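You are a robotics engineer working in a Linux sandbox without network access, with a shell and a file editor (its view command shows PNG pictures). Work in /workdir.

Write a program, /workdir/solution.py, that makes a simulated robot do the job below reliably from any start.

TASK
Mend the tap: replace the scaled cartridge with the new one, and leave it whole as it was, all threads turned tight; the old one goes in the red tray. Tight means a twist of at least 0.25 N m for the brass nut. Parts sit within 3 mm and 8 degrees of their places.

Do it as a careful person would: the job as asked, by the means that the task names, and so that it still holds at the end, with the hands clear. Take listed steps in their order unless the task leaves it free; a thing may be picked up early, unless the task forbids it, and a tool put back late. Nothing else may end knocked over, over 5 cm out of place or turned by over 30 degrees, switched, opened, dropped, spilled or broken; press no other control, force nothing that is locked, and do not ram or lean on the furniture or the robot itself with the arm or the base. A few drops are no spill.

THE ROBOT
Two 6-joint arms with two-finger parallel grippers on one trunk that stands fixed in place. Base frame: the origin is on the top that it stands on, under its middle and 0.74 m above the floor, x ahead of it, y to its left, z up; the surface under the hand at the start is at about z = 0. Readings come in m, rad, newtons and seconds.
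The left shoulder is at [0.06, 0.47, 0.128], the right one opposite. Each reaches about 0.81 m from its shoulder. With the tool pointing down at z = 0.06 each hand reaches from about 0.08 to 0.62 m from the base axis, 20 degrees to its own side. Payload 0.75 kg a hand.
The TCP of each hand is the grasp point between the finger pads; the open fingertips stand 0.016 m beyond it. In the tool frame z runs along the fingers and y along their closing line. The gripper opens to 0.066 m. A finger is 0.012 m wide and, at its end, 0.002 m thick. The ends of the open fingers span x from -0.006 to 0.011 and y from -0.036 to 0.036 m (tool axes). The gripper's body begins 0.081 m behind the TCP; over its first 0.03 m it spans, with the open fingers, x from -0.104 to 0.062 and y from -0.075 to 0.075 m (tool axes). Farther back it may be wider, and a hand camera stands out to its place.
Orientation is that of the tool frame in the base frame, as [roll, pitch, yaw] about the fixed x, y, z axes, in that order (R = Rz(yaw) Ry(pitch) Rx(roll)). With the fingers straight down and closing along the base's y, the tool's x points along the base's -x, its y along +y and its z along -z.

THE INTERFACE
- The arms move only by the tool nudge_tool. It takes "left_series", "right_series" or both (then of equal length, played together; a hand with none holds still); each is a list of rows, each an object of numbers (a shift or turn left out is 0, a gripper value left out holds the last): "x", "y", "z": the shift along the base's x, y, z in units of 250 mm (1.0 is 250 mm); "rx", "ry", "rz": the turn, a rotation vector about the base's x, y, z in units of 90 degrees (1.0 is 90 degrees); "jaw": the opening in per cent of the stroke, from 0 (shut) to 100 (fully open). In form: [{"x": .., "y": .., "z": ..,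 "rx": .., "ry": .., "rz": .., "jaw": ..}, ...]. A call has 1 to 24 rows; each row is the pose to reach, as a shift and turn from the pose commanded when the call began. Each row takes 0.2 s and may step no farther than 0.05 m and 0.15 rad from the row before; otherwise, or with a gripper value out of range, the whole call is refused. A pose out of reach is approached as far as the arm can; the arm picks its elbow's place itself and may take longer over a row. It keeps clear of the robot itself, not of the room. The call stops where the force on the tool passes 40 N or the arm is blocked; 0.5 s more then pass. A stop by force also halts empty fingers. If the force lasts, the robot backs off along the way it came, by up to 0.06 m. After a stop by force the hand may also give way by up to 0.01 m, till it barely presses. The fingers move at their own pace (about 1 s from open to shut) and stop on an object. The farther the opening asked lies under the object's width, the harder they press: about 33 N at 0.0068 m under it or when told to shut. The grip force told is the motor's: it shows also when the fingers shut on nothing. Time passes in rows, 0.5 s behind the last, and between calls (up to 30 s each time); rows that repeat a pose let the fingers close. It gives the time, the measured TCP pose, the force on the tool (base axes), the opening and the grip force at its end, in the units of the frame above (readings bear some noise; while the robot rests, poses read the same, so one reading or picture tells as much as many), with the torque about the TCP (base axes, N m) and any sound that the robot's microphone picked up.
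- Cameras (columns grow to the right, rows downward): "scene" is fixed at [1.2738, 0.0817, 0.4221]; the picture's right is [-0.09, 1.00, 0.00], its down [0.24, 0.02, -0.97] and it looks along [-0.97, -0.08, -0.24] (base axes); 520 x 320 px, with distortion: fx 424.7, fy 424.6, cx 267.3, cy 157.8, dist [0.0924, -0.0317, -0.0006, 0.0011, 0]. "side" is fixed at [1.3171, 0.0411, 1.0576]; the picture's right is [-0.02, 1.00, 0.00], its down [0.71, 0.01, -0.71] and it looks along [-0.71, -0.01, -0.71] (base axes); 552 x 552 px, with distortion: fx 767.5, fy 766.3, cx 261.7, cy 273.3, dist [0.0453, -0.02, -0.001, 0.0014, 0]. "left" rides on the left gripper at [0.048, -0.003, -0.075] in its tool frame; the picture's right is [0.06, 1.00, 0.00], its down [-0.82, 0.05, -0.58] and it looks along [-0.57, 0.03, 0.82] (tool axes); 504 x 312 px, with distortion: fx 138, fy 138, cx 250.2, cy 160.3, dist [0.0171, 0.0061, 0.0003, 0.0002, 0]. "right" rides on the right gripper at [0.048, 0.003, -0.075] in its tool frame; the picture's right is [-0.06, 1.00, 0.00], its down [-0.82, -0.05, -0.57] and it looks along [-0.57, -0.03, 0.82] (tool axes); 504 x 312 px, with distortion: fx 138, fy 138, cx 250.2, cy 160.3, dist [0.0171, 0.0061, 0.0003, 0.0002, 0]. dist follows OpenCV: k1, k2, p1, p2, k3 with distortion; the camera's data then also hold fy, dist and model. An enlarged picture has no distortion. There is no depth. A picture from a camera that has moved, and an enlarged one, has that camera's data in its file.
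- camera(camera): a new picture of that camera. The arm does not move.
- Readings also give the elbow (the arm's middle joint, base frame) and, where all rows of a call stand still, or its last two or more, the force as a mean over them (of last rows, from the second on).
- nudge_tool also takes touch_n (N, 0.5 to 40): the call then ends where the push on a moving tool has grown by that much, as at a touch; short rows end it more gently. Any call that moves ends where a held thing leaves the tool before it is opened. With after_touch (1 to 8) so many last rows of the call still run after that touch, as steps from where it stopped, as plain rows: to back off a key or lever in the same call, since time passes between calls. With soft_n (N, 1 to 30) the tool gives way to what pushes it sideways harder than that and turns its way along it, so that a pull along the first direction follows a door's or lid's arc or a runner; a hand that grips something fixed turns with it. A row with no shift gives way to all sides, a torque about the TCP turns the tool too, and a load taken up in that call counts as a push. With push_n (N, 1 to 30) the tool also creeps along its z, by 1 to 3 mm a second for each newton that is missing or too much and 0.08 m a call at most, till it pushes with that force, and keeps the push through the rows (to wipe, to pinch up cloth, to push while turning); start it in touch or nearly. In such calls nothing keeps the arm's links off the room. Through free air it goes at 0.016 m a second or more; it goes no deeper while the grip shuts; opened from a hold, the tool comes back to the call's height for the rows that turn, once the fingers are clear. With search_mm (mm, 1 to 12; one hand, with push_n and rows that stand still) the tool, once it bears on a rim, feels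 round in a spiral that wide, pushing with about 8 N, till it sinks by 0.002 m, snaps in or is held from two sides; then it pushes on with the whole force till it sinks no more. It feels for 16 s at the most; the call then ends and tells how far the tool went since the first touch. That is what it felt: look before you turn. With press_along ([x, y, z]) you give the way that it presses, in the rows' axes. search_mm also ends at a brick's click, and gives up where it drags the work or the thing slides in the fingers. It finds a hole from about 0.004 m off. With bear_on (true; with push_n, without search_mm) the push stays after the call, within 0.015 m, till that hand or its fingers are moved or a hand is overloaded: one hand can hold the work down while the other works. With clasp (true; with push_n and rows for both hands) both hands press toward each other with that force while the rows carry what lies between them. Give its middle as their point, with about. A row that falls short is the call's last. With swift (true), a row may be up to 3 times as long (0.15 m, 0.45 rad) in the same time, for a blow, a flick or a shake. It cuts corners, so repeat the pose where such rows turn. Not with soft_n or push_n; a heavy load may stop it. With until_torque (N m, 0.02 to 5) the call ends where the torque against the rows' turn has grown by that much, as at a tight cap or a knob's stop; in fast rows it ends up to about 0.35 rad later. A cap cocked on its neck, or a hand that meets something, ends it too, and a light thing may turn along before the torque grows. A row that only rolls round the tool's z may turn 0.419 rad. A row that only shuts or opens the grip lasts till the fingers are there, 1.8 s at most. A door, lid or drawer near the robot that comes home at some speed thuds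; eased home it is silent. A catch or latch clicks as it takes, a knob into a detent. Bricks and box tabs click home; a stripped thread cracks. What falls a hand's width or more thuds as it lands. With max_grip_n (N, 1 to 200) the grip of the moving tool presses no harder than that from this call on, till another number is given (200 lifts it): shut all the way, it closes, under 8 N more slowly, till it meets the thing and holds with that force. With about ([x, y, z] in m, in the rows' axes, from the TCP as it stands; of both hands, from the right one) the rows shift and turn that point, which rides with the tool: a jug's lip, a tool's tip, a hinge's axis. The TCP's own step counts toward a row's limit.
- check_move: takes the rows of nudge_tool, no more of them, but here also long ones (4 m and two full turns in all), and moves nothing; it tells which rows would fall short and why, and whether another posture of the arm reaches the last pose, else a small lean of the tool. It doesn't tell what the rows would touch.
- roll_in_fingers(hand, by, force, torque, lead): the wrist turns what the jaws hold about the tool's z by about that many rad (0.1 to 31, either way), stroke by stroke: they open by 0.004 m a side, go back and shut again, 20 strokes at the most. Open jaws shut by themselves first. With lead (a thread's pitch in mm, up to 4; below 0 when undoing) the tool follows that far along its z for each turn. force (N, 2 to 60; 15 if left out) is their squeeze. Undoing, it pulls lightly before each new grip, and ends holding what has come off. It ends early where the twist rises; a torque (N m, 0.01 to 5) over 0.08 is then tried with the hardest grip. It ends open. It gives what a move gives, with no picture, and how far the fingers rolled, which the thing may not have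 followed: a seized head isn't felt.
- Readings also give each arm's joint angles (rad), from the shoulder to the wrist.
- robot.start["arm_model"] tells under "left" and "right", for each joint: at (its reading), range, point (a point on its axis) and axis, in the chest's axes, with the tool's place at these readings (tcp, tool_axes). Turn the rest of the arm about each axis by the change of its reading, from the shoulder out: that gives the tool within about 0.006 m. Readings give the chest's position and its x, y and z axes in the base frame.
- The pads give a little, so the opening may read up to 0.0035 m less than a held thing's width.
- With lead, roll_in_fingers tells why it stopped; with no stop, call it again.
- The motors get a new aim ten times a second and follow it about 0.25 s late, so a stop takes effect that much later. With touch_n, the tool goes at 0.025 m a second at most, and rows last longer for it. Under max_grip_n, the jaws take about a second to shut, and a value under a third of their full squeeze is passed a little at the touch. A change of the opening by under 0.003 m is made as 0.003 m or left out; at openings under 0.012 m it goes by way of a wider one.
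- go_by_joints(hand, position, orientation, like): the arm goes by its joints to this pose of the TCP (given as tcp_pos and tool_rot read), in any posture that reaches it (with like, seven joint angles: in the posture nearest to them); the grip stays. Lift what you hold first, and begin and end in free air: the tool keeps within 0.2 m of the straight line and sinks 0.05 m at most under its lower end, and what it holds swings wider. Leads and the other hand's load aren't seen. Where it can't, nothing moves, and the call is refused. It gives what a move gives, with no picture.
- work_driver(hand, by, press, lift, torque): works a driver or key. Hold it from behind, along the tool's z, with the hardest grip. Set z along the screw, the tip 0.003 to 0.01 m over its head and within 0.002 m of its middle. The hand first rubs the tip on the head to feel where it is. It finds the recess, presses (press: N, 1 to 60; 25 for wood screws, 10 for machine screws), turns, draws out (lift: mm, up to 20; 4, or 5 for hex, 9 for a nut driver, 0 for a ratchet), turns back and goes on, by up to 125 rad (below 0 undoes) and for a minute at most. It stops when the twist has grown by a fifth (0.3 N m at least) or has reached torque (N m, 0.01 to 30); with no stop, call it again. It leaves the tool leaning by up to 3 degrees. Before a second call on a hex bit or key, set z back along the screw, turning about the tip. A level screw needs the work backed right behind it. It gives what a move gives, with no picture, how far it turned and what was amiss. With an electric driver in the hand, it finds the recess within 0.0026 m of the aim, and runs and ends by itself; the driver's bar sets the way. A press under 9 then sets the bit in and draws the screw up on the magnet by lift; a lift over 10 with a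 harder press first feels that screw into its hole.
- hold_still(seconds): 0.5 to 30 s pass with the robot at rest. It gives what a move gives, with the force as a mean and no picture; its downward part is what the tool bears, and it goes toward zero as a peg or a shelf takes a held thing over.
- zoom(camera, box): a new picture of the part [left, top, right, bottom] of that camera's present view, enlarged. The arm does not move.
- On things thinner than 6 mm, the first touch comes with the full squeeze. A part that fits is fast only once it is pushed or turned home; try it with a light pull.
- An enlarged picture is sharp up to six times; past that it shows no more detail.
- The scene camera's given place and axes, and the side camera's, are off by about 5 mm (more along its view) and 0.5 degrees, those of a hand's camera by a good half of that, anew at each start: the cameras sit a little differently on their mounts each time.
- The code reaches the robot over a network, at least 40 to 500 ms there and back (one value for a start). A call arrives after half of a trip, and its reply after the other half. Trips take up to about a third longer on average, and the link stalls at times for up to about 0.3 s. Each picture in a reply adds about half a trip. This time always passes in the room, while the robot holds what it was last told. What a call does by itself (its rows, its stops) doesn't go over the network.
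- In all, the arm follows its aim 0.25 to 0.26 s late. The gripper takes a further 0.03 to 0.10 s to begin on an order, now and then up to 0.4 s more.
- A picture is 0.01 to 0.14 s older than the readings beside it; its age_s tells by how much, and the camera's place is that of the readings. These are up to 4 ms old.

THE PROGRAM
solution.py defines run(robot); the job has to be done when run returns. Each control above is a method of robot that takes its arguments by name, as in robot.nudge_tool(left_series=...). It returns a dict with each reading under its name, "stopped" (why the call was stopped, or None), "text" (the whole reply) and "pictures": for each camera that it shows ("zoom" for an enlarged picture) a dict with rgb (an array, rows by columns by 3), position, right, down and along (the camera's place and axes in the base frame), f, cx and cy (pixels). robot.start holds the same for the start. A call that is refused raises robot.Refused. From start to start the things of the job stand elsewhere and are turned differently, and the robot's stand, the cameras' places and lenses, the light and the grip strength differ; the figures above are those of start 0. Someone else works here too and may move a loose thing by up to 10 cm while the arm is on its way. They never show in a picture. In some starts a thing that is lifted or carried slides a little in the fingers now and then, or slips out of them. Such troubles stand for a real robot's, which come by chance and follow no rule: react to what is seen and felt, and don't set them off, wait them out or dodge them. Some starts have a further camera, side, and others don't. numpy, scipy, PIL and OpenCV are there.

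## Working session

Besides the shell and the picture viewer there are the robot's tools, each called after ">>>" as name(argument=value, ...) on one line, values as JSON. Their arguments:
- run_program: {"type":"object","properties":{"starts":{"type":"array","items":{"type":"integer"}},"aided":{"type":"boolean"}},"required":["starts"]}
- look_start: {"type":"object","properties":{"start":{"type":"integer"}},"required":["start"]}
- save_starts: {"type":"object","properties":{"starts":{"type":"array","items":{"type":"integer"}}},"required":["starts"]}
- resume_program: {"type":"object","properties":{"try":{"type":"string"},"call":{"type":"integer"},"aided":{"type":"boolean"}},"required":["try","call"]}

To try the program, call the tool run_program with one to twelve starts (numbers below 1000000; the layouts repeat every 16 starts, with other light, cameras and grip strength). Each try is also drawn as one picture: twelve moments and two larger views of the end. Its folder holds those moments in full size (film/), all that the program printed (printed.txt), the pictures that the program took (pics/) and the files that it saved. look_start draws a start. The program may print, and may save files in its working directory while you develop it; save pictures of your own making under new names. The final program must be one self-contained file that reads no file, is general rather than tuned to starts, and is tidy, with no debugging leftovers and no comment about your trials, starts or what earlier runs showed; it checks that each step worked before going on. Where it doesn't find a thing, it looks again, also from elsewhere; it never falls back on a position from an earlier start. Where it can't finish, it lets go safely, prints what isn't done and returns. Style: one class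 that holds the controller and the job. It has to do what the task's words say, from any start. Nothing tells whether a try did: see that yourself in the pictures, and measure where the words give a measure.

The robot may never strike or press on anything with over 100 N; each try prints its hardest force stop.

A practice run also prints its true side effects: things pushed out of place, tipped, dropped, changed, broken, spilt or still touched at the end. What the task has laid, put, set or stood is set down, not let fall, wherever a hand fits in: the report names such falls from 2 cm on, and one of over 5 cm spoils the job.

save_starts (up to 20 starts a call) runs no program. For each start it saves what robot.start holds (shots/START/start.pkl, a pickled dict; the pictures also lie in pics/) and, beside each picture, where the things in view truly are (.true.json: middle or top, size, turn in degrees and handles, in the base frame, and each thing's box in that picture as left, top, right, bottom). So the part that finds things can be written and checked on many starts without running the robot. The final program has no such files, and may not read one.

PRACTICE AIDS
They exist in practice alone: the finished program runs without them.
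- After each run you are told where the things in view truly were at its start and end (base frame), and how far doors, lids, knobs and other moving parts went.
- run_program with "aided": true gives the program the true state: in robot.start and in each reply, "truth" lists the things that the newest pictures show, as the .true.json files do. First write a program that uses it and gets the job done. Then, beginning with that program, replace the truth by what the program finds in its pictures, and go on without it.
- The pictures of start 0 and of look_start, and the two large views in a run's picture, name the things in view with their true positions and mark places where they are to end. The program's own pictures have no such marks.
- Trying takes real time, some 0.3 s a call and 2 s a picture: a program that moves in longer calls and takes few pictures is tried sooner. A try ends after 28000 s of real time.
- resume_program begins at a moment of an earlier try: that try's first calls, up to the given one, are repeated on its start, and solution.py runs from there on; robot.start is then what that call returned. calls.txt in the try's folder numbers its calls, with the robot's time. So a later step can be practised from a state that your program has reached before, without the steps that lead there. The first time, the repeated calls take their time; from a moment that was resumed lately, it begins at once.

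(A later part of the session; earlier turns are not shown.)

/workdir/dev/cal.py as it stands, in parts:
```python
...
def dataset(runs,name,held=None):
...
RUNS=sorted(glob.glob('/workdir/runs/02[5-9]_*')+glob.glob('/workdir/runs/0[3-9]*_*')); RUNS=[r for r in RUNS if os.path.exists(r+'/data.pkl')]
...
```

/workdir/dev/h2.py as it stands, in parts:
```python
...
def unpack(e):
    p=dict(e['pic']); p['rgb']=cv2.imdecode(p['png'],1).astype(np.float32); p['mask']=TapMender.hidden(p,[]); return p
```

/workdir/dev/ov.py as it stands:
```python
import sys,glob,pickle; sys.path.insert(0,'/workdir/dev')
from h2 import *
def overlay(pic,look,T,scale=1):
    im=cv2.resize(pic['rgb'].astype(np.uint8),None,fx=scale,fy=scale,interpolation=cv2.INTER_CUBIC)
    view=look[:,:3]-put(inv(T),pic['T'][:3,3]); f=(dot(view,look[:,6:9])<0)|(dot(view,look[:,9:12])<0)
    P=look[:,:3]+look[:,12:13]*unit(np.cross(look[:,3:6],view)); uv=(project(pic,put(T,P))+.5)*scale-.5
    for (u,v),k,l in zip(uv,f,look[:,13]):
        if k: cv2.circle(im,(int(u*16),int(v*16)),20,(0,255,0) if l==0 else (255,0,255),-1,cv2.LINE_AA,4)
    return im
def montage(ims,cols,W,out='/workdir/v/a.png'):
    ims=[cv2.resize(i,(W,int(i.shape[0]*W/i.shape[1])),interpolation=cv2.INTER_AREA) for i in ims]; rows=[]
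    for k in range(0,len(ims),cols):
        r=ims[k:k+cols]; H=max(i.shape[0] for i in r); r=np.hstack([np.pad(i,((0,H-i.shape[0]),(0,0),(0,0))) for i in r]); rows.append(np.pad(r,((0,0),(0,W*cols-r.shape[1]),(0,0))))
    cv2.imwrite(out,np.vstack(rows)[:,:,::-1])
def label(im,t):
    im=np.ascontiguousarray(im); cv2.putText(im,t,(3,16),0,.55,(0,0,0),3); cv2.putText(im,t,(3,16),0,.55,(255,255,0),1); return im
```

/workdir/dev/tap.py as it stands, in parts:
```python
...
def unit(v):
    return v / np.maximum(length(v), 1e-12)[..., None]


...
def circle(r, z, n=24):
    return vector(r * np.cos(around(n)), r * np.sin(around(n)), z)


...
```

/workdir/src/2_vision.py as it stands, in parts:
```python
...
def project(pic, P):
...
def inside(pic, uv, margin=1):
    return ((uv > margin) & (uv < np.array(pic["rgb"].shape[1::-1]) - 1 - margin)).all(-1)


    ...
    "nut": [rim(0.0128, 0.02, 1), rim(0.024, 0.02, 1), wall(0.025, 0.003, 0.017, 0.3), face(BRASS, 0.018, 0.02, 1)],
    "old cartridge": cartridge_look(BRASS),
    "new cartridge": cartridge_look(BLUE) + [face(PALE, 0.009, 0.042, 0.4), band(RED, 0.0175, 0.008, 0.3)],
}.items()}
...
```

```bash
cd /workdir/dev; cat > c4.py <<'E'
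from cal import *
np.set_printoptions(precision=2)
def colours(p,T,P,N):
    view=P-put(inv(T),p['T'][:3,3]); ok=dot(unit(view),N)<-.25; uv=project(p,put(T,P)); ok&=inside(p,uv)
    uv=uv[ok].round().astype(int); uv=uv[p['mask'][uv[:,1],uv[:,0]]==0]
    return np.log(p['rgb'][uv[:,1],uv[:,0]]+20)
for name in ('new cartridge','old cartridge','nut'):
  by={}
  for e in dataset(RUNS,name):
    if e['T'] is None or e['true']['tilt']>2: continue
    p=unpack(e); T=p['tool']@e['hold'] if e['held'] else e['T']; o=circle(1,0,24); d=by.setdefault((e['run'][4:],e['pic']['camera'][0]),{})
    spots={'body':(circle(.0175,.022),o),'top':(circle(.015,.035),o*0+UP),'collar':(circle(.012,.0385),o)} if name!='nut' else {'top':(circle(.018,.02),o*0+UP),'side':(circle(.025,.008),o)}
    for k,(P,N) in spots.items(): d.setdefault(k,[]).append(colours(p,T,P,N))
    if not e['held'] and name=='new cartridge': d.setdefault('floor',[]).append(colours(p,T,circle(.028,0)[np.abs(put(T,circle(.028,0))-T[:3,3])@unit(p['T'][:3,3]-T[:3,3])>-1],o*0+UP))
  print(name)
  for k,d in by.items():
    out=''
    for part,L in d.items():
        L=np.vstack(L)
        if len(L): out+=f' | {part} B-R {np.percentile(L[:,2]-L[:,0],[15,50,85])} B-G {np.percentile(L[:,2]-L[:,1],[15,50,85])}' if name[0]=='n' and name!='nut' and part!='collar' else f' | {part} B-R {np.percentile(L[:,2]-L[:,0],[15,85])} R-G {np.percentile(L[:,0]-L[:,1],[15,85])} L {np.percentile(L.mean(1),[15,85])}'
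    print(k,out)
E
python3 c4.py
```

```text
new cartridge
('start0', 'r')  | body B-R [0.89 1.09 1.19] B-G [0.43 0.54 0.59] | top B-R [-0.01  0.73  0.92] B-G [-0.02  0.39  0.48] | collar B-R [0.02 0.08] R-G [-0.04 -0.02] L [5.04 5.48] | floor B-R [0.01 0.4  0.45] B-G [-0.    0.21  0.23]
('start0', 'l')  | top B-R [0.31 0.81 1.  ] B-G [0.19 0.45 0.54] | collar B-R [0.08 0.14] R-G [-0.06 -0.03] L [5.16 5.32] | floor B-R [-0.04  0.44  0.51] B-G [-0.03  0.24  0.27]
('start5', 'r')  | body B-R [1.19 1.23 1.27] B-G [0.58 0.6  0.62] | top B-R [0.48 0.84 0.95] B-G [0.25 0.46 0.51] | collar B-R [0.   0.04] R-G [-0.03 -0.01] L [5.34 5.53] | floor B-R [0.38 0.43 0.5 ] B-G [0.18 0.22 0.25]
('start1', 'r')  | body B-R [1.01 1.18 1.23] B-G [0.52 0.58 0.62] | top B-R [-0.01  0.5   0.92] B-G [-0.02  0.31  0.5 ] | collar B-R [-0.    0.06] R-G [-0.02 -0.  ] L [5.04 5.38] | floor B-R [-0.03  0.36  0.45] B-G [-0.03  0.2   0.24]
('start14', 'r')  | body B-R [0.78 0.88 1.13] B-G [0.41 0.45 0.51] | top B-R [0.36 0.78 0.93] B-G [0.22 0.43 0.49] | collar B-R [-0.05 -0.01] R-G [-0.    0.03] L [5.24 5.6 ] | floor B-R [0.31 0.39 0.47] B-G [0.16 0.19 0.24]
('start2', 'r')  | body B-R [0.87 1.11 1.25] B-G [0.51 0.59 0.65] | top B-R [0.01 0.52 0.89] B-G [0.   0.34 0.53] | collar B-R [0.05 0.12] R-G [-0.03 -0.01] L [4.9  5.05] | floor B-R [0.01 0.41 0.49] B-G [0.   0.24 0.27]
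('start2', 'l')  | body B-R [0.5 0.5 0.5] B-G [0.34 0.34 0.34] | top B-R [0.64 0.82 0.94] B-G [0.42 0.48 0.54] | collar B-R [0.03 0.14] R-G [-0.04 -0.01] L [4.95 5.34] | floor B-R [-0.06  0.15  0.46] B-G [-0.03  0.11  0.27]
('start3', 'r')  | body B-R [0.96 1.15 1.27] B-G [0.55 0.59 0.62] | top B-R [-0.01  0.46  0.82] B-G [0.01 0.31 0.49] | collar B-R [-0.02  0.04] R-G [0.01 0.04] L [5.14 5.43] | floor B-R [-0.    0.39  0.44] B-G [0.02 0.24 0.28]
('start6', 'r')  | body B-R [1.03 1.09 1.14] B-G [0.45 0.52 0.54] | top B-R [-0.03  0.83  0.97] B-G [-0.02  0.46  0.51] | collar B-R [-0.06  0.  ] R-G [0.   0.03] L [5.44 5.62] | floor B-R [0.08 0.42 0.45] B-G [0.06 0.23 0.26]
old cartridge
('start0', 'r')  | body B-R [-0.51 -0.34] R-G [0.09 0.16] L [4.88 5.08] | top B-R [-0.46 -0.28] R-G [0.07 0.15] L [4.54 5.14] | collar B-R [-0.41 -0.29] R-G [0.04 0.08] L [4.92 5.18]
('start5', 'r')  | body B-R [-0.32 -0.27] R-G [0.1  0.12] L [4.87 4.99] | top B-R [-0.39 -0.2 ] R-G [0.05 0.13] L [4.73 5.  ] | collar B-R [-0.3  -0.24] R-G [0.04 0.08] L [4.87 5.08]
('start1', 'r')  | body B-R [-0.54 -0.31] R-G [0.13 0.23] L [4.43 4.83] | top B-R [-0.45 -0.28] R-G [0.08 0.16] L [4.46 4.93] | collar B-R [-0.38 -0.32] R-G [0.06 0.1 ] L [4.57 4.9 ]
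('start14', 'r')  | body B-R [-0.68 -0.48] R-G [0.17 0.3 ] L [4.66 5.04] | top B-R [-0.49 -0.3 ] R-G [0.11 0.18] L [4.4  5.24] | collar B-R [-0.5 -0.4] R-G [0.09 0.15] L [4.77 4.96]
('start2', 'r')  | body B-R [-0.52 -0.29] R-G [0.14 0.3 ] L [4.23 4.65] | top B-R [-0.43 -0.26] R-G [0.08 0.16] L [4.33 4.83] | collar B-R [-0.33 -0.31] R-G [0.05 0.11] L [4.45 4.76]
('start3', 'r')  | body B-R [-0.58 -0.41] R-G [0.16 0.28] L [4.74 4.93] | top B-R [-0.45 -0.29] R-G [0.12 0.2 ] L [4.52 5.1 ] | collar B-R [-0.41 -0.35] R-G [0.1  0.14] L [4.85 5.06]
('start6', 'r')  | top B-R [-0.46 -0.3 ] R-G [0.1  0.17] L [5.15 5.46] | collar B-R [-0.34 -0.15] R-G [0.   0.09] L [5.42 5.57]
nut
('start0', 'r')  | top B-R [-0.85 -0.51] R-G [0.06 0.18] L [4.86 5.42] | side B-R [-0.78 -0.15] R-G [-0.11  0.18] L [3.93 4.65]
('start5', 'r')  | top B-R [-0.92 -0.81] R-G [0.18 0.22] L [4.16 4.55] | side B-R [-0.82 -0.36] R-G [0.1  0.21] L [4.28 4.47]
('start1', 'r')  | top B-R [-0.87 -0.47] R-G [0.03 0.22] L [4.52 5.45] | side B-R [-0.39 -0.3 ] R-G [0.08 0.13] L [4.43 4.56]
('start14', 'r')  | top B-R [-0.92 -0.48] R-G [0.02 0.22] L [4.63 5.44] | side B-R [-0.48 -0.03] R-G [-0.07  0.16] L [3.86 4.59]
('start2', 'r')  | top B-R [-0.88 -0.46] R-G [0.05 0.22] L [4.4  5.45] | side B-R [-0.57 -0.19] R-G [0.   0.14] L [4.03 4.32]
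('start3', 'r')  | top B-R [-0.9  -0.45] R-G [0.06 0.25] L [4.72 5.44] | side B-R [-0.42 -0.14] R-G [-0.02  0.15] L [4.08 4.53]
('start6', 'r')  | top B-R [-0.96 -0.89] R-G [0.23 0.26] L [4.31 4.62] | side B-R [-0.42 -0.42] R-G [0.13 0.13] L [4.45 4.45]
```

```bash
cd /workdir && ls && ls src dev runs && wc -l src/* && cat src/1_head.py src/2_vision.py
```

```text
build.sh
dev
grid.py
mont.py
pics
runs
shots
solution.py
src
start0
v
vw.py
dev:
__pycache__
base.py
c1.py
c2.py
c3.py
c4.py
cal.py
core.py
edge.py
geo.py
h2.py
harness.py
ov.py
s1.py
s2.py
s3.py
s4.py
s5.py
s6.py
s7.py
s8.py
t1.py
t2.py
t3.py
t4.py
t5.py
t6.py
t7.py
tap.py

runs:
002_start0
004_start0
005_start0
005_start5
006_start0
007_start0
008_start21
008_start5
008_start6
009_start0
010_start0
011_start0
012_start0
013_start0
013_start5
014_start0
014_start1
014_start2
015_start0
016_start0
017_start0
018_start0
019_start0
020_start0
021_start0
022_start0
023_start0
024_start0
025_start0
026_start1
027_start0
027_start5
028_start1
028_start14
028_start2
028_start3
028_start6
028_start9

src:
1_head.py
2_vision.py
3_arm.py
4_plan.py
5_see.py
6_job.py
  198 src/1_head.py
  263 src/2_vision.py
  253 src/3_arm.py
  153 src/4_plan.py
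  227 src/5_see.py
  383 src/6_job.py
 1477 total
"""Mend the tap: lever, dome and nut off, scaled cartridge to the tray, new one in, all back on."""
from collections import namedtuple
from contextlib import suppress

import cv2
import numpy as np
from scipy.ndimage import gaussian_filter1d
from scipy.spatial.transform import Rotation

UP = np.array([0.0, 0.0, 1.0])
TURN = 2 * np.pi

# ---- The things of the job (m). The tap's frame is on its axis, with x along the spout. ----

# Length, width, foot, top, edge radius, step between the points at which an edge is measured.
BOXES = {"mat": (0.5, 0.22, 0.0, 0.008, 0.001, 0.008),
         "plate": (0.14, 0.11, 0.008, 0.024, 0.0015, 0.004),
         "tray": (0.095, 0.1155, 0.008, 0.028, 0.0015, 0.005)}
MAT_TOP, TRAY_FLOOR, PLATE_TOP, NECK_TOP, STEM_TOP = 0.008, 0.012, 0.024, 0.1, 0.136
THREAD_START, THREAD_TURNS, HUB_TOP = 0.096, 2.6, 0.025
# The leaflet's face leans back from its front edge, which its x runs along, onto a prop.
LEAFLET_WIDTH, LEAFLET_SLOPE, LEAFLET_PROP = 0.42, np.array([0, 0.152, 0.265]), np.array([0, -0.041, 0.265])

# A solid is a box with rounded upright edges: middle x, half x, half y, radius, foot, top.
TAP_SOLIDS = [(0, 0.07, 0.055, 0, 0, PLATE_TOP), (0, 0, 0, 0.029, 0, NECK_TOP), (0.063, 0.063, 0.018, 0, 0.045, 0.09)]
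TRAY_SOLIDS = [(0, 0.0475, 0.058, 0, 0, 0.028)]

# A part's frame is at the middle of its foot. grip: where the pads take it; width: what the jaws
# then read; seat: its height on the tap; entry: what it must clear there; period: its symmetry.
Part = namedtuple("Part", "radius height grip width seat entry period solids")
CARTRIDGE = Part(0.0175, 0.062, 0.0545, 0.0077, 0.074, NECK_TOP, TURN / 4,
                 [(0, 0, 0, 0.0175, 0, 0.042), (0, 0, 0, 0.0065, 0, 0.062)])
PARTS = {"lever": Part(0.023, 0.035, 0.013, 0.0453, 0.122, STEM_TOP, TURN,
                       [(0, 0, 0, 0.023, 0, 0.025), (0.0575, 0.0375, 0.011, 0, 0.012, 0.035)]),
         "dome": Part(0.028, 0.032, 0.016, 0.0552, 0.088, STEM_TOP, 0, [(0, 0, 0, 0.028, 0, 0.032)]),
         "nut": Part(0.025, 0.02, 0.0115, 0.0487, 0.092, STEM_TOP, 0, [(0, 0, 0, 0.025, 0, 0.02)]),
         "old cartridge": CARTRIDGE, "new cartridge": CARTRIDGE}
UPRIGHT, LYING = "upright", "lying"
# How far the hand may lean (rad) when it carries a part to or from the tap.
STEEPEST = {"lever": 0, "dome": 0.3, "nut": 0.3, "old cartridge": 0.3, "new cartridge": 0.45}
TIGHT = 0.4  # N m
SURE = 0.35  # the likeness from which a thing counts as seen

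# ---- The robot ----

JAW, PAD, WRIST, UPPER_ARM, FOREARM = 0.066, 0.008, 0.2, 0.306, 0.3
ROLL_LIMIT = 2.85
# The corners of a finger as the hand's camera sees it; y counts from its pad.
FINGER = np.array([[0.008, -0.001, 0.017], [0.008, 0.004, 0.017], [0.014, 0.02, -0.03], [0.018, 0.045, -0.06],
                   [-0.06, 0.07, -0.1], [-0.06, -0.001, -0.1], [-0.008, -0.001, 0.017]])
STIFFNESS = np.array([43, 265, 227, 10, 37, 10.0])
# How far the command leads each joint (rad) while it goes back and while it goes on.
SLACK = np.array([[-2.4, 0, -13, -2, -3, -4.5], [1.5, -3, 0.5, 2, 4, 4]]) / 1000
SLACK_PER_M = np.array([[0, -94, 0, 0, 0, 0], [0] * 6]) / 1000

# The state of the Kalman filter, as spreads at the start: joint offsets, errors of the cameras'
# mounts, places (x, y, yaw) of the boxes, and what is left over in a single picture.
SPREADS = {"left": [0.03, 0.02, 0.03, 0.06, 0.05, 0.02], "right": [0.03, 0.02, 0.03, 0.06, 0.05, 0.02],
           "left eye": [0.002] * 3 + [0.005] * 3, "right eye": [0.002] * 3 + [0.005] * 3,
           "scene": [0.005, 0.005, 0.01] + [0.008] * 3, "side": [0.005, 0.005, 0.01] + [0.008] * 3,
           "mat": [0.004, 0.004, 0.02], "plate": [0.004, 0.004, 0.02], "tray": [0.008, 0.008, 0.05],
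           "jitter": [0.0004] * 3 + [0.001] * 3}
ENDS = np.cumsum([len(spread) for spread in SPREADS.values()])
AT = {name: slice(end - len(spread), end) for (name, spread), end in zip(SPREADS.items(), ENDS)}
STATES = ENDS[-1]


class Retry(Exception):
    """A step went amiss and may be begun again."""


class GiveUp(Exception):
    """The job can't be finished."""


# ---- Geometry. Poses are 4 x 4 matrices; most helpers also take stacks of them. ----

def length(v):
    return np.linalg.norm(v, axis=-1)


def unit(v):
    return v / np.maximum(length(v), 1e-12)[..., None]


def dot(a, b):
    return (a * b).sum(-1)


def vector(*parts):
    return np.stack(np.broadcast_arrays(*parts), -1).astype(float)


def rot(v):
    v = np.asarray(v, float)
    if v.ndim == 1:
        return cv2.Rodrigues(v)[0]
    return Rotation.from_rotvec(v.reshape(-1, 3)).as_matrix().reshape(v.shape + (3,))


def pose(R=np.eye(3), p=(0, 0, 0)):
    T = np.zeros(np.broadcast_shapes(R.shape[:-2], np.shape(p)[:-1]) + (4, 4))
    T[..., :3, :3], T[..., :3, 3], T[..., 3, 3] = R, p, 1
    return T


def inv(T):
    R = np.swapaxes(T[..., :3, :3], -1, -2)
    return pose(R, -dot(R, T[..., None, :3, 3]))


def put(T, P):
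    P = np.asarray(P, float)
    return P @ np.swapaxes(T[..., :3, :3], -1, -2) + (T[..., :3, 3] if P.ndim == 1 else T[..., None, :3, 3])


def flat(x, y, yaw, z=0.0):
    return pose(rot(vector(0, 0, yaw)), vector(x, y, z))


def yaw_of(T):
    return np.arctan2(T[..., 1, 0], T[..., 0, 0])


def nudged(T, x):
    """T shifted by x[:3] and turned about its own origin by x[3:], both in the base's axes."""
    return pose(rot(x[..., 3:]) @ T[..., :3, :3], T[..., :3, 3] + x[..., :3])


def lifted(T, by):
    return pose(p=vector(0, 0, by)) @ T


def gap(A, B):
    """The nudge that takes A to B."""
    return np.r_[B[:3, 3] - A[:3, 3], Rotation.from_matrix(B[:3, :3] @ A[:3, :3].T).as_rotvec()]


def down(p, heading, lean=0.0):
    """The tool with its pads' middle at p, its fingers down and leaning toward the heading."""
    R = rot(vector(0, 0, heading)) @ rot(vector(0, -lean, 0)) @ np.diag([-1.0, 1.0, -1.0])
    return pose(R, p - PAD * R[..., 2])


def rigid(axes, p):
    u, _, vt = np.linalg.svd(np.array(axes, float).T)
    return pose(u @ vt, p)


def twists(T):
    """Shifts along and turns about the axes of T, as columns (shift at the origin, turn)."""
    R, p = T[:3, :3], T[:3, 3]
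    return np.block([[R, np.cross(p, R.T).T], [np.zeros((3, 3)), R]])


def around(n):
    return np.arange(n) * TURN / n


def grid(*axes):
    return np.stack(np.meshgrid(*axes, indexing="ij"), -1).reshape(-1, len(axes)).astype(float)


def circle(r, z, n=24):
    return vector(r * np.cos(around(n)), r * np.sin(around(n)), z)


def outline(solid):
    """Points on the rims of a solid."""
    x, half_x, half_y, r, foot, top = solid
    if r:
        return np.vstack([circle(r, foot, 16), circle(r, top, 16)])
    return grid(np.linspace(x - half_x, x + half_x, 6), [-half_y, half_y], [foot, top])


def distance(solid, P, overhang=False):
    """How far the points are outside a solid; what lies under it counts as inside, unless it may overhang."""
    x, half_x, half_y, r, foot, top = solid
    a, b = np.abs(P[..., 0] - x) - half_x, np.abs(P[..., 1]) - half_y
    side = np.hypot(a.clip(0), b.clip(0)) + np.maximum(a, b).clip(None, 0) - r
    end = np.maximum(foot - P[..., 2], P[..., 2] - top) if overhang else P[..., 2] - top
    return np.hypot(side.clip(0), end.clip(0)) + np.maximum(side, end).clip(None, 0)


def attitude_pose(part, attitude):
    """A part's pose over the floor under it. Lying, its top points along x."""
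    if attitude == UPRIGHT:
        return np.eye(4)
    return pose(rot([0, np.pi / 2, 0]), [-min(part.height / 2, 0.02), 0, part.radius])


def hand_points(opening):
    """Points on the outside of the fingers, the gripper's body and the wrist, in the tool frame."""
    fingers = [grid([-0.007 - 0.18 * up, 0.007 + 0.18 * up], side * (opening / 2 + np.array([0, 0.003 + 0.55 * up])),
                    [0.016 - up]) for side in (-1, 1) for up in (0, 0.015, 0.03, 0.048, 0.066)]
    rail = grid([-0.03, 0, 0.03], np.linspace(-0.075, 0.075, 7), [-0.081])
    cameras = grid([-0.104, -0.08, -0.055, 0.062], [-0.028, 0, 0.028], [-0.078])
    return np.vstack(fingers + [rail, cameras, grid([-0.104, 0.062], [-0.028, 0.028], [-0.13]), circle(0.045, -WRIST, 8)])


# ---- Pictures: dicts with rgb, the camera's pose T, its lens and what has been worked out. ----

def project(pic, P):
    Q = put(inv(pic["T"]), P)
    z = np.maximum(Q[..., 2], 1e-4)
    x, y = Q[..., 0] / z, Q[..., 1] / z
    if pic["dist"].any():
        k1, k2, p1, p2, k3 = pic["dist"]
        r = np.minimum(x * x + y * y, pic["field"])
        g = 1 + r * (k1 + r * (k2 + r * k3))
        x, y = x * g + 2 * p1 * x * y + p2 * (r + 2 * x * x), y * g + p1 * (r + 2 * y * y) + 2 * p2 * x * y
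    return np.stack([x, y], -1) * pic["f"] + pic["c"]


def on_level(pic, uv, z):
    """Where the rays through these pixels meet the height z."""
    seen = (np.asarray(uv, float) - pic["c"]) / pic["f"]
    xy = cv2.undistortPoints(seen.reshape(-1, 1, 2), np.eye(3), pic["dist"]).reshape(-1, 2)
    way, eye = vector(*xy.T, 1) @ pic["T"][:3, :3].T, pic["T"][:3, 3]
    return eye + way * ((z - eye[2]) / way[:, 2].clip(None, -1e-3))[:, None]


def sample(image, uv, how=cv2.INTER_LINEAR):
    uv = uv.astype(np.float32)
    return cv2.remap(image, uv[..., 0], uv[..., 1], how, borderMode=cv2.BORDER_REPLICATE)


def inside(pic, uv, margin=1):
    return ((uv > margin) & (uv < np.array(pic["rgb"].shape[1::-1]) - 1 - margin)).all(-1)


def paint(mask, pic, P):
    """Marks the hull of the points in the mask."""
    P = P[put(inv(pic["T"]), P)[:, 2] > 0.002]
    if len(P) > 2:
        cv2.fillConvexPoly(mask, cv2.convexHull(project(pic, P).clip(-3000, 3000).round().astype(np.int32)), 1)


def blueness(logs):
    return logs[..., 2] - logs[..., 0]


def redness(logs):
    return logs[..., 0] - logs[..., 1]


def ramp(value, none, full):
    return ((value - none) / (full - none)).clip(0, 1)


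# ---- The edges of the mat, the tap's plate and the tray tell the cameras where they are. ----

def box_edges(name, eye):
    """Points on a box's outline as seen from the eye: place, direction, outward, radius, side."""
    long, wide, foot, top, r, step = BOXES[name]
    rows = []
    for side, out in enumerate(circle(1, 0, 4)):
        half, run = (wide / 2, long) if side % 2 else (long / 2, wide)
        along = np.cross(UP, out)
        z = foot + r if eye @ out > half else top - r
        for s in np.linspace(0.01 - run / 2, run / 2 - 0.01, int(run / step)):
            rows.append(np.r_[out * (half - r) + along * s + z * UP, along, out, r, side])
    return np.array(rows)


def limb(E, T, eye):
    """Where the view grazes the rounded edges E of a box at T; their directions; outward."""
    P, along, out = put(T, E[:, :3]), E[:, 3:6] @ T[:3, :3].T, E[:, 6:9] @ T[:3, :3].T
    across = unit(np.cross(along, P - eye))
    across *= np.where(dot(across, out) < 0, -1, 1)[:, None]
    return P + across * E[:, 9:10], along, across


def edge_score(name, a, b):
    """How much the log colours a inside and b outside look like that box's edge."""
    brighter = (b - a).mean(-1)
    if name == "mat":
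        return np.minimum(blueness(a - b) - 0.2, brighter) * (redness(b) < 0.3) * (blueness(a) > 0.25)
    if name == "plate":
        return (blueness(b - a) - 0.12) * (redness(a) < 0.15) * (brighter > -0.3) * (blueness(b) > 0.3)
    return (redness(a - b) - 0.3) * (redness(a) > 0.3)


def find_edges(pic, name, T, reach, mask):
    """Seeks the box's outline within reach pixels: the points found, their pixels and normals,
    and how many were in view."""
    E = box_edges(name, put(inv(T), pic["T"][:3, 3]))
    P, along, across = limb(E, T, pic["T"][:3, 3])
    at = project(pic, P)
    along = unit(project(pic, P + 1e-4 * along) - at)
    normal = along[:, ::-1] * [1, -1]
    normal *= np.sign(dot(normal, project(pic, P + 1e-4 * across) - at))[:, None]
    s = np.arange(-reach - 4, reach + 4.01, 0.5)
    uv = at[:, None] + s[:, None] * normal[:, None]
    colour = sum(sample(pic["rgb"], uv + k * along[:, None]) for k in (-1, 0, 1)) / 3
    free = inside(pic, uv) & (put(inv(pic["T"]), P)[:, 2:] > 0.01) & (sample(mask, uv, cv2.INTER_NEAREST) == 0)
    free = free & np.roll(free, 5, 1) & np.roll(free, -5, 1) & (np.abs(s) <= reach)
    logs = gaussian_filter1d(np.log(colour + 12), 1.2, axis=1)
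    score = edge_score(name, np.roll(logs, 5, 1), np.roll(logs, -5, 1)) * free * (1 - 0.5 * (s / reach) ** 2).clip(0)
    i, j = np.arange(len(E)), score.argmax(1)
    found = score[i, j] > 0.05
    j = j.clip(8, len(s) - 9)
    near = colour[i[:, None], j[:, None] + np.arange(-8, 9)]
    change = np.array([-1.0, 0, 1]) if name == "plate" else (near[:, -3:].mean(1) - near[:, :3].mean(1))[:, None]
    slope = gaussian_filter1d(dot(near, change), 1.3, axis=1, order=1, mode="nearest")
    k = slope[:, 1:-1].argmax(1) + 1
    before, peak, after = slope[i, k - 1], slope[i, k], slope[i, k + 1]
    fine = (0.5 * (before - after) / np.minimum(before - 2 * peak + after, -1e-9)).clip(-1, 1)
    at = at + (s[j] + 0.5 * (k - 8 + fine))[:, None] * normal
    return E[found], at[found], normal[found], int(free[:, len(s) // 2].sum())


def edge_errors(pic, T, E, at, normal):
    """How far the outline lies from the edges found (pixels), and how that changes as the box moves."""
    P = limb(E, T, pic["T"][:3, 3])[0]
    expected = project(pic, P)
    rate = np.stack([dot(project(pic, P + 1e-5 * way) - expected, normal) / 1e-5 for way in np.eye(3)], 1)
    return dot(expected - at, normal), np.hstack([rate, np.cross(P, rate)])


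# ---- Things are found by their looks: points on their edges and on their coloured faces. ----

EDGE, SKEW, BLUE, RED, BRASS, DARK, PALE = range(7)


def layers(pic, blur):
    """Per pixel: the direction of an edge (as a doubled angle) and how far it is of each colour."""
    if "layers" not in pic:
        logs = cv2.GaussianBlur(np.log(pic["rgb"] + 20), (0, 0), 0.8)
        dy, dx = np.gradient(logs, axis=(0, 1))
        xx, yy, xy = (cv2.GaussianBlur(dot(a, b), (0, 0), 0.7) for a, b in ((dx, dx), (dy, dy), (dx, dy)))
        strength = xx + yy + 0.04 ** 2
        blue, red, light = blueness(logs), redness(logs), logs.mean(-1)
        pic["layers"] = {0: np.stack([
            (yy - xx) / strength, -2 * xy / strength, ramp(blue, 0.25, 0.5), ramp(red, 0.3, 0.6),
            ramp(-blue, 0.2, 0.5) * ramp(red, 0.55, 0.35), ramp(light, 4.1, 3.7),
            ramp(light, 4.3, 4.8) * ramp(np.abs(blue), 0.45, 0.25)], -1).astype(np.float32)}
    if blur not in pic["layers"]:
        pic["layers"][blur] = cv2.GaussianBlur(pic["layers"][0], (0, 0), blur)
    return pic["layers"][blur]


def marks(P, layer, weight, along=UP, faces=(UP, UP), radius=0.0):
    """Rows of a look: place, direction, the two faces that show it, radius of a round wall, layer
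    and weight (below 0: anything but that colour)."""
    columns = [np.broadcast_to(v, P.shape) for v in (P, along, *faces)]
    return np.hstack(columns + [np.tile([radius, layer, weight / len(P)], (len(P), 1))])


def rim(r, z, weight, end=1, side=1, n=24):
    out = circle(1, 0, n)
    return marks(circle(r, z, n), EDGE, weight, np.cross(UP, out), (end * UP, side * out))


def wall(r, foot, top, weight):
    P, every_way = vector(0, 0, np.linspace(foot, top, 4)), (UP, -UP)
    return np.vstack([marks(P, EDGE, weight / 2, UP, every_way, side * r) for side in (-1, 1)])


def ridge(a, b, weight, faces=(UP, UP), n=6):
    return marks(np.linspace(a, b, n), EDGE, weight, unit(np.subtract(b, a)), faces)


def face(layer, r, z, weight, end=1, n=12):
    return marks(circle(r, z, n), layer, weight, faces=(end * UP, end * UP))


def band(layer, r, z, weight, n=12):
    return marks(circle(r, z, n), layer, weight, faces=(circle(1, 0, n),) * 2)


def cartridge_look(body):
    rows = [rim(0.012, 0.042, 1), rim(0.0175, 0.034, 1), rim(0.0175, 0.004, 0.5, end=-1), wall(0.0175, 0.008, 0.032, 0.6),
            face(body, 0.015, 0.034, 0.4), band(body, 0.0175, 0.022, 0.6)]
    for out, along in zip(circle(1, 0, 4), np.roll(circle(1, 0, 4), -1, 0)):
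        corner = 0.0045 * (out + along)
        rows += [ridge(corner + 0.045 * UP, corner + 0.058 * UP, 0.2, (out, along), 4),
                 ridge(0.0045 * out - 0.003 * along + 0.06 * UP, 0.0045 * out + 0.003 * along + 0.06 * UP, 0.2, (out, UP), 4)]
    return rows


def on_leaflet(*spots):
    """Points given by how far they lie along the leaflet (m) and up it (0 to 1)."""
    return np.array([[x + 0.004, -0.003, 0] + up * LEAFLET_SLOPE for x, up in spots])


LOOKS = {name: np.vstack(rows) for name, rows in {
    "work place": [marks(grid([-0.22, -0.1, 0.1, 0.16, 0.25], [-0.1, -0.07, 0.09], [MAT_TOP]), BLUE, 1),
                   marks(grid(np.linspace(-0.22, 0.25, 8), [-0.135, 0.125], [0]), BLUE, -0.7),
                   marks(grid([-0.255, 0.285], [-0.09, 0, 0.08], [0]), BLUE, -0.4),
                   marks(grid([-0.21, -0.175, -0.14], [-0.02, 0.025, 0.07], [0.025]), RED, 1),
                   marks(grid([-0.055, 0.055], [-0.04, 0.04], [PLATE_TOP]), BLUE, -0.3)],
    "tray": [marks(grid([-0.04, 0, 0.04], [-0.05, 0, 0.05], [0.025]), RED, 1),
             marks(grid([-0.058, 0.058], [-0.05, 0, 0.05], [0.025]), RED, -0.3),
             marks(grid([-0.04, 0, 0.04], [-0.068, 0.068], [0.025]), RED, -0.3)],
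    "leaflet": [marks(on_leaflet(*grid([0.062, 0.074], [0.14, 0.23, 0.32]), *grid([0.1, 0.14], [0.13, 0.33]), (-0.076, 0.17),
                                 (-0.04, 0.1), (-0.02, 0.085), (-0.06, 0.2), (-0.18, 0.615), (-0.15, 0.575)), DARK, 1),
                marks(on_leaflet(*grid(np.linspace(-0.13, 0.19, 6), [0.03, 0.95]), *grid([0.04, -0.09], [0.25, 0.33]),
                                 (0.17, 0.12), (0.17, 0.34), (-0.13, 0.72), (0.1, 0.7), (0, 0.7)), PALE, 1),
                marks(on_leaflet((0.034, 0.71), (0.05, 0.68), (0.067, 0.71)), BRASS, 0.3),
                ridge(*on_leaflet((0.054, 0.13), (0.054, 0.33)), 0.2), ridge(*on_leaflet((-0.2, 1), (0.2, 1)), 0.2),
                ridge(*on_leaflet((0.06, 0.11), (0.145, 0.11)), 0.2), ridge(*on_leaflet((0.06, 0.352), (0.145, 0.352)), 0.2)],
    "lever": [rim(0.0205, 0.0245, 1), rim(0.023, 0.021, 0.5),
              ridge([0.028, 0.01, 0.027], [0.09, 0.01, 0.035], 0.5, n=10),
              ridge([0.028, -0.01, 0.027], [0.09, -0.01, 0.035], 0.5, n=10),
              ridge([0.095, -0.007, 0.035], [0.095, 0.007, 0.035], 0.2, n=4),
              marks(np.array([[0.009, 0.006, 0.025]]), RED, 0.2)],
    "dome": [rim(0.014, 0.032, 1), rim(0.028, 0.025, 1), wall(0.028, 0.003, 0.022, 0.3)],
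    "nut": [rim(0.0128, 0.02, 1), rim(0.024, 0.02, 1), wall(0.025, 0.003, 0.017, 0.3), face(BRASS, 0.018, 0.02, 1)],
    "old cartridge": cartridge_look(BRASS),
    "new cartridge": cartridge_look(BLUE) + [face(PALE, 0.009, 0.042, 0.4), band(RED, 0.0175, 0.008, 0.3)],
}.items()}


def likeness(pic, look, poses, blur=0):
    """How well the picture shows a thing of that look at each pose: 0 for chance, 1 at best."""
    if len(poses) > 1000:
        return np.concatenate([likeness(pic, look, part, blur) for part in np.array_split(poses, 8)])
    P, along, radius, layer, weight = look[:, :3], look[:, 3:6], look[:, 12:13], look[:, 13].astype(int), look[:, 14]
    view = P - put(inv(poses), pic["T"][:3, 3])[:, None]
    facing = (dot(view, look[:, 6:9]) < 0) | (dot(view, look[:, 9:12]) < 0)
    P = P + radius * unit(np.cross(along, view))
    uv = project(pic, put(poses, P))
    dx, dy = np.moveaxis(unit(project(pic, put(poses, P + 1e-4 * along)) - uv), -1, 0)
    seen = facing & inside(pic, uv)
    u, v = np.moveaxis(np.where(seen[..., None], uv + 0.5, 0).astype(int), -1, 0)
    seen &= pic["mask"][v, u] == 0
    maps = layers(pic, blur)
    value = maps[v, u, layer]
    value = np.where(layer == EDGE, value * (dx * dx - dy * dy) + maps[v, u, SKEW] * 2 * dx * dy, value)
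    value, weight = np.where(weight < 0, 1 - value, value), np.abs(weight)
    return (seen * value) @ weight / np.maximum(seen @ weight, 0.8 * (facing @ weight) + 1e-9)


def rating(pics, look, poses, within):
    """The likeness over several pictures, blurred so that a pose may be off by about so much."""
    far = [np.median(length(poses[:, :3, 3] - pic["T"][:3, 3])) for pic in pics]
    return np.mean([likeness(pic, look, poses, round(min(0.5 * within * pic["f"][0] / d, 8)))
                    for pic, d in zip(pics, far)], 0)


def polish(pics, look, place, x, spread, doubt=0.0):
    """Improves x, which place() makes a pose of, from a spread around it; doubt is what going as
    far as that spread costs. Gives the likeness and x."""
    random, first, cov = np.random.default_rng(0), x, np.diag(spread) ** 2
    for _ in range(9):
        tried = random.multivariate_normal(x, cov, 160)
        score = rating(pics, look, place(tried), np.sqrt(cov[0, 0])) - doubt * length((tried - first) / np.maximum(spread, 1e-9)) ** 2
        best = tried[np.argsort(-score)[:16]]
        cov = 0.15 * cov + 0.85 * (best - x).T @ (best - x) / len(best)
        x = best.mean(0)
    return rating(pics, look, place(x[None]), 0)[0], x


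def shortlist(pics, look, place, seeds, step, apart, count):
    """The best few of the seeds (x, y, yaw), which lie a step from each other, no two closer than apart."""
    score, best = rating(pics, look, place(seeds), step), []
    for _ in range(count):
        best.append(seeds[score.argmax()])
        score[(length(seeds[:, :2] - best[-1][:2]) < apart) & (np.cos(seeds[:, 2] - best[-1][2]) > 1 - 100 * apart)] = -1
    return best
```

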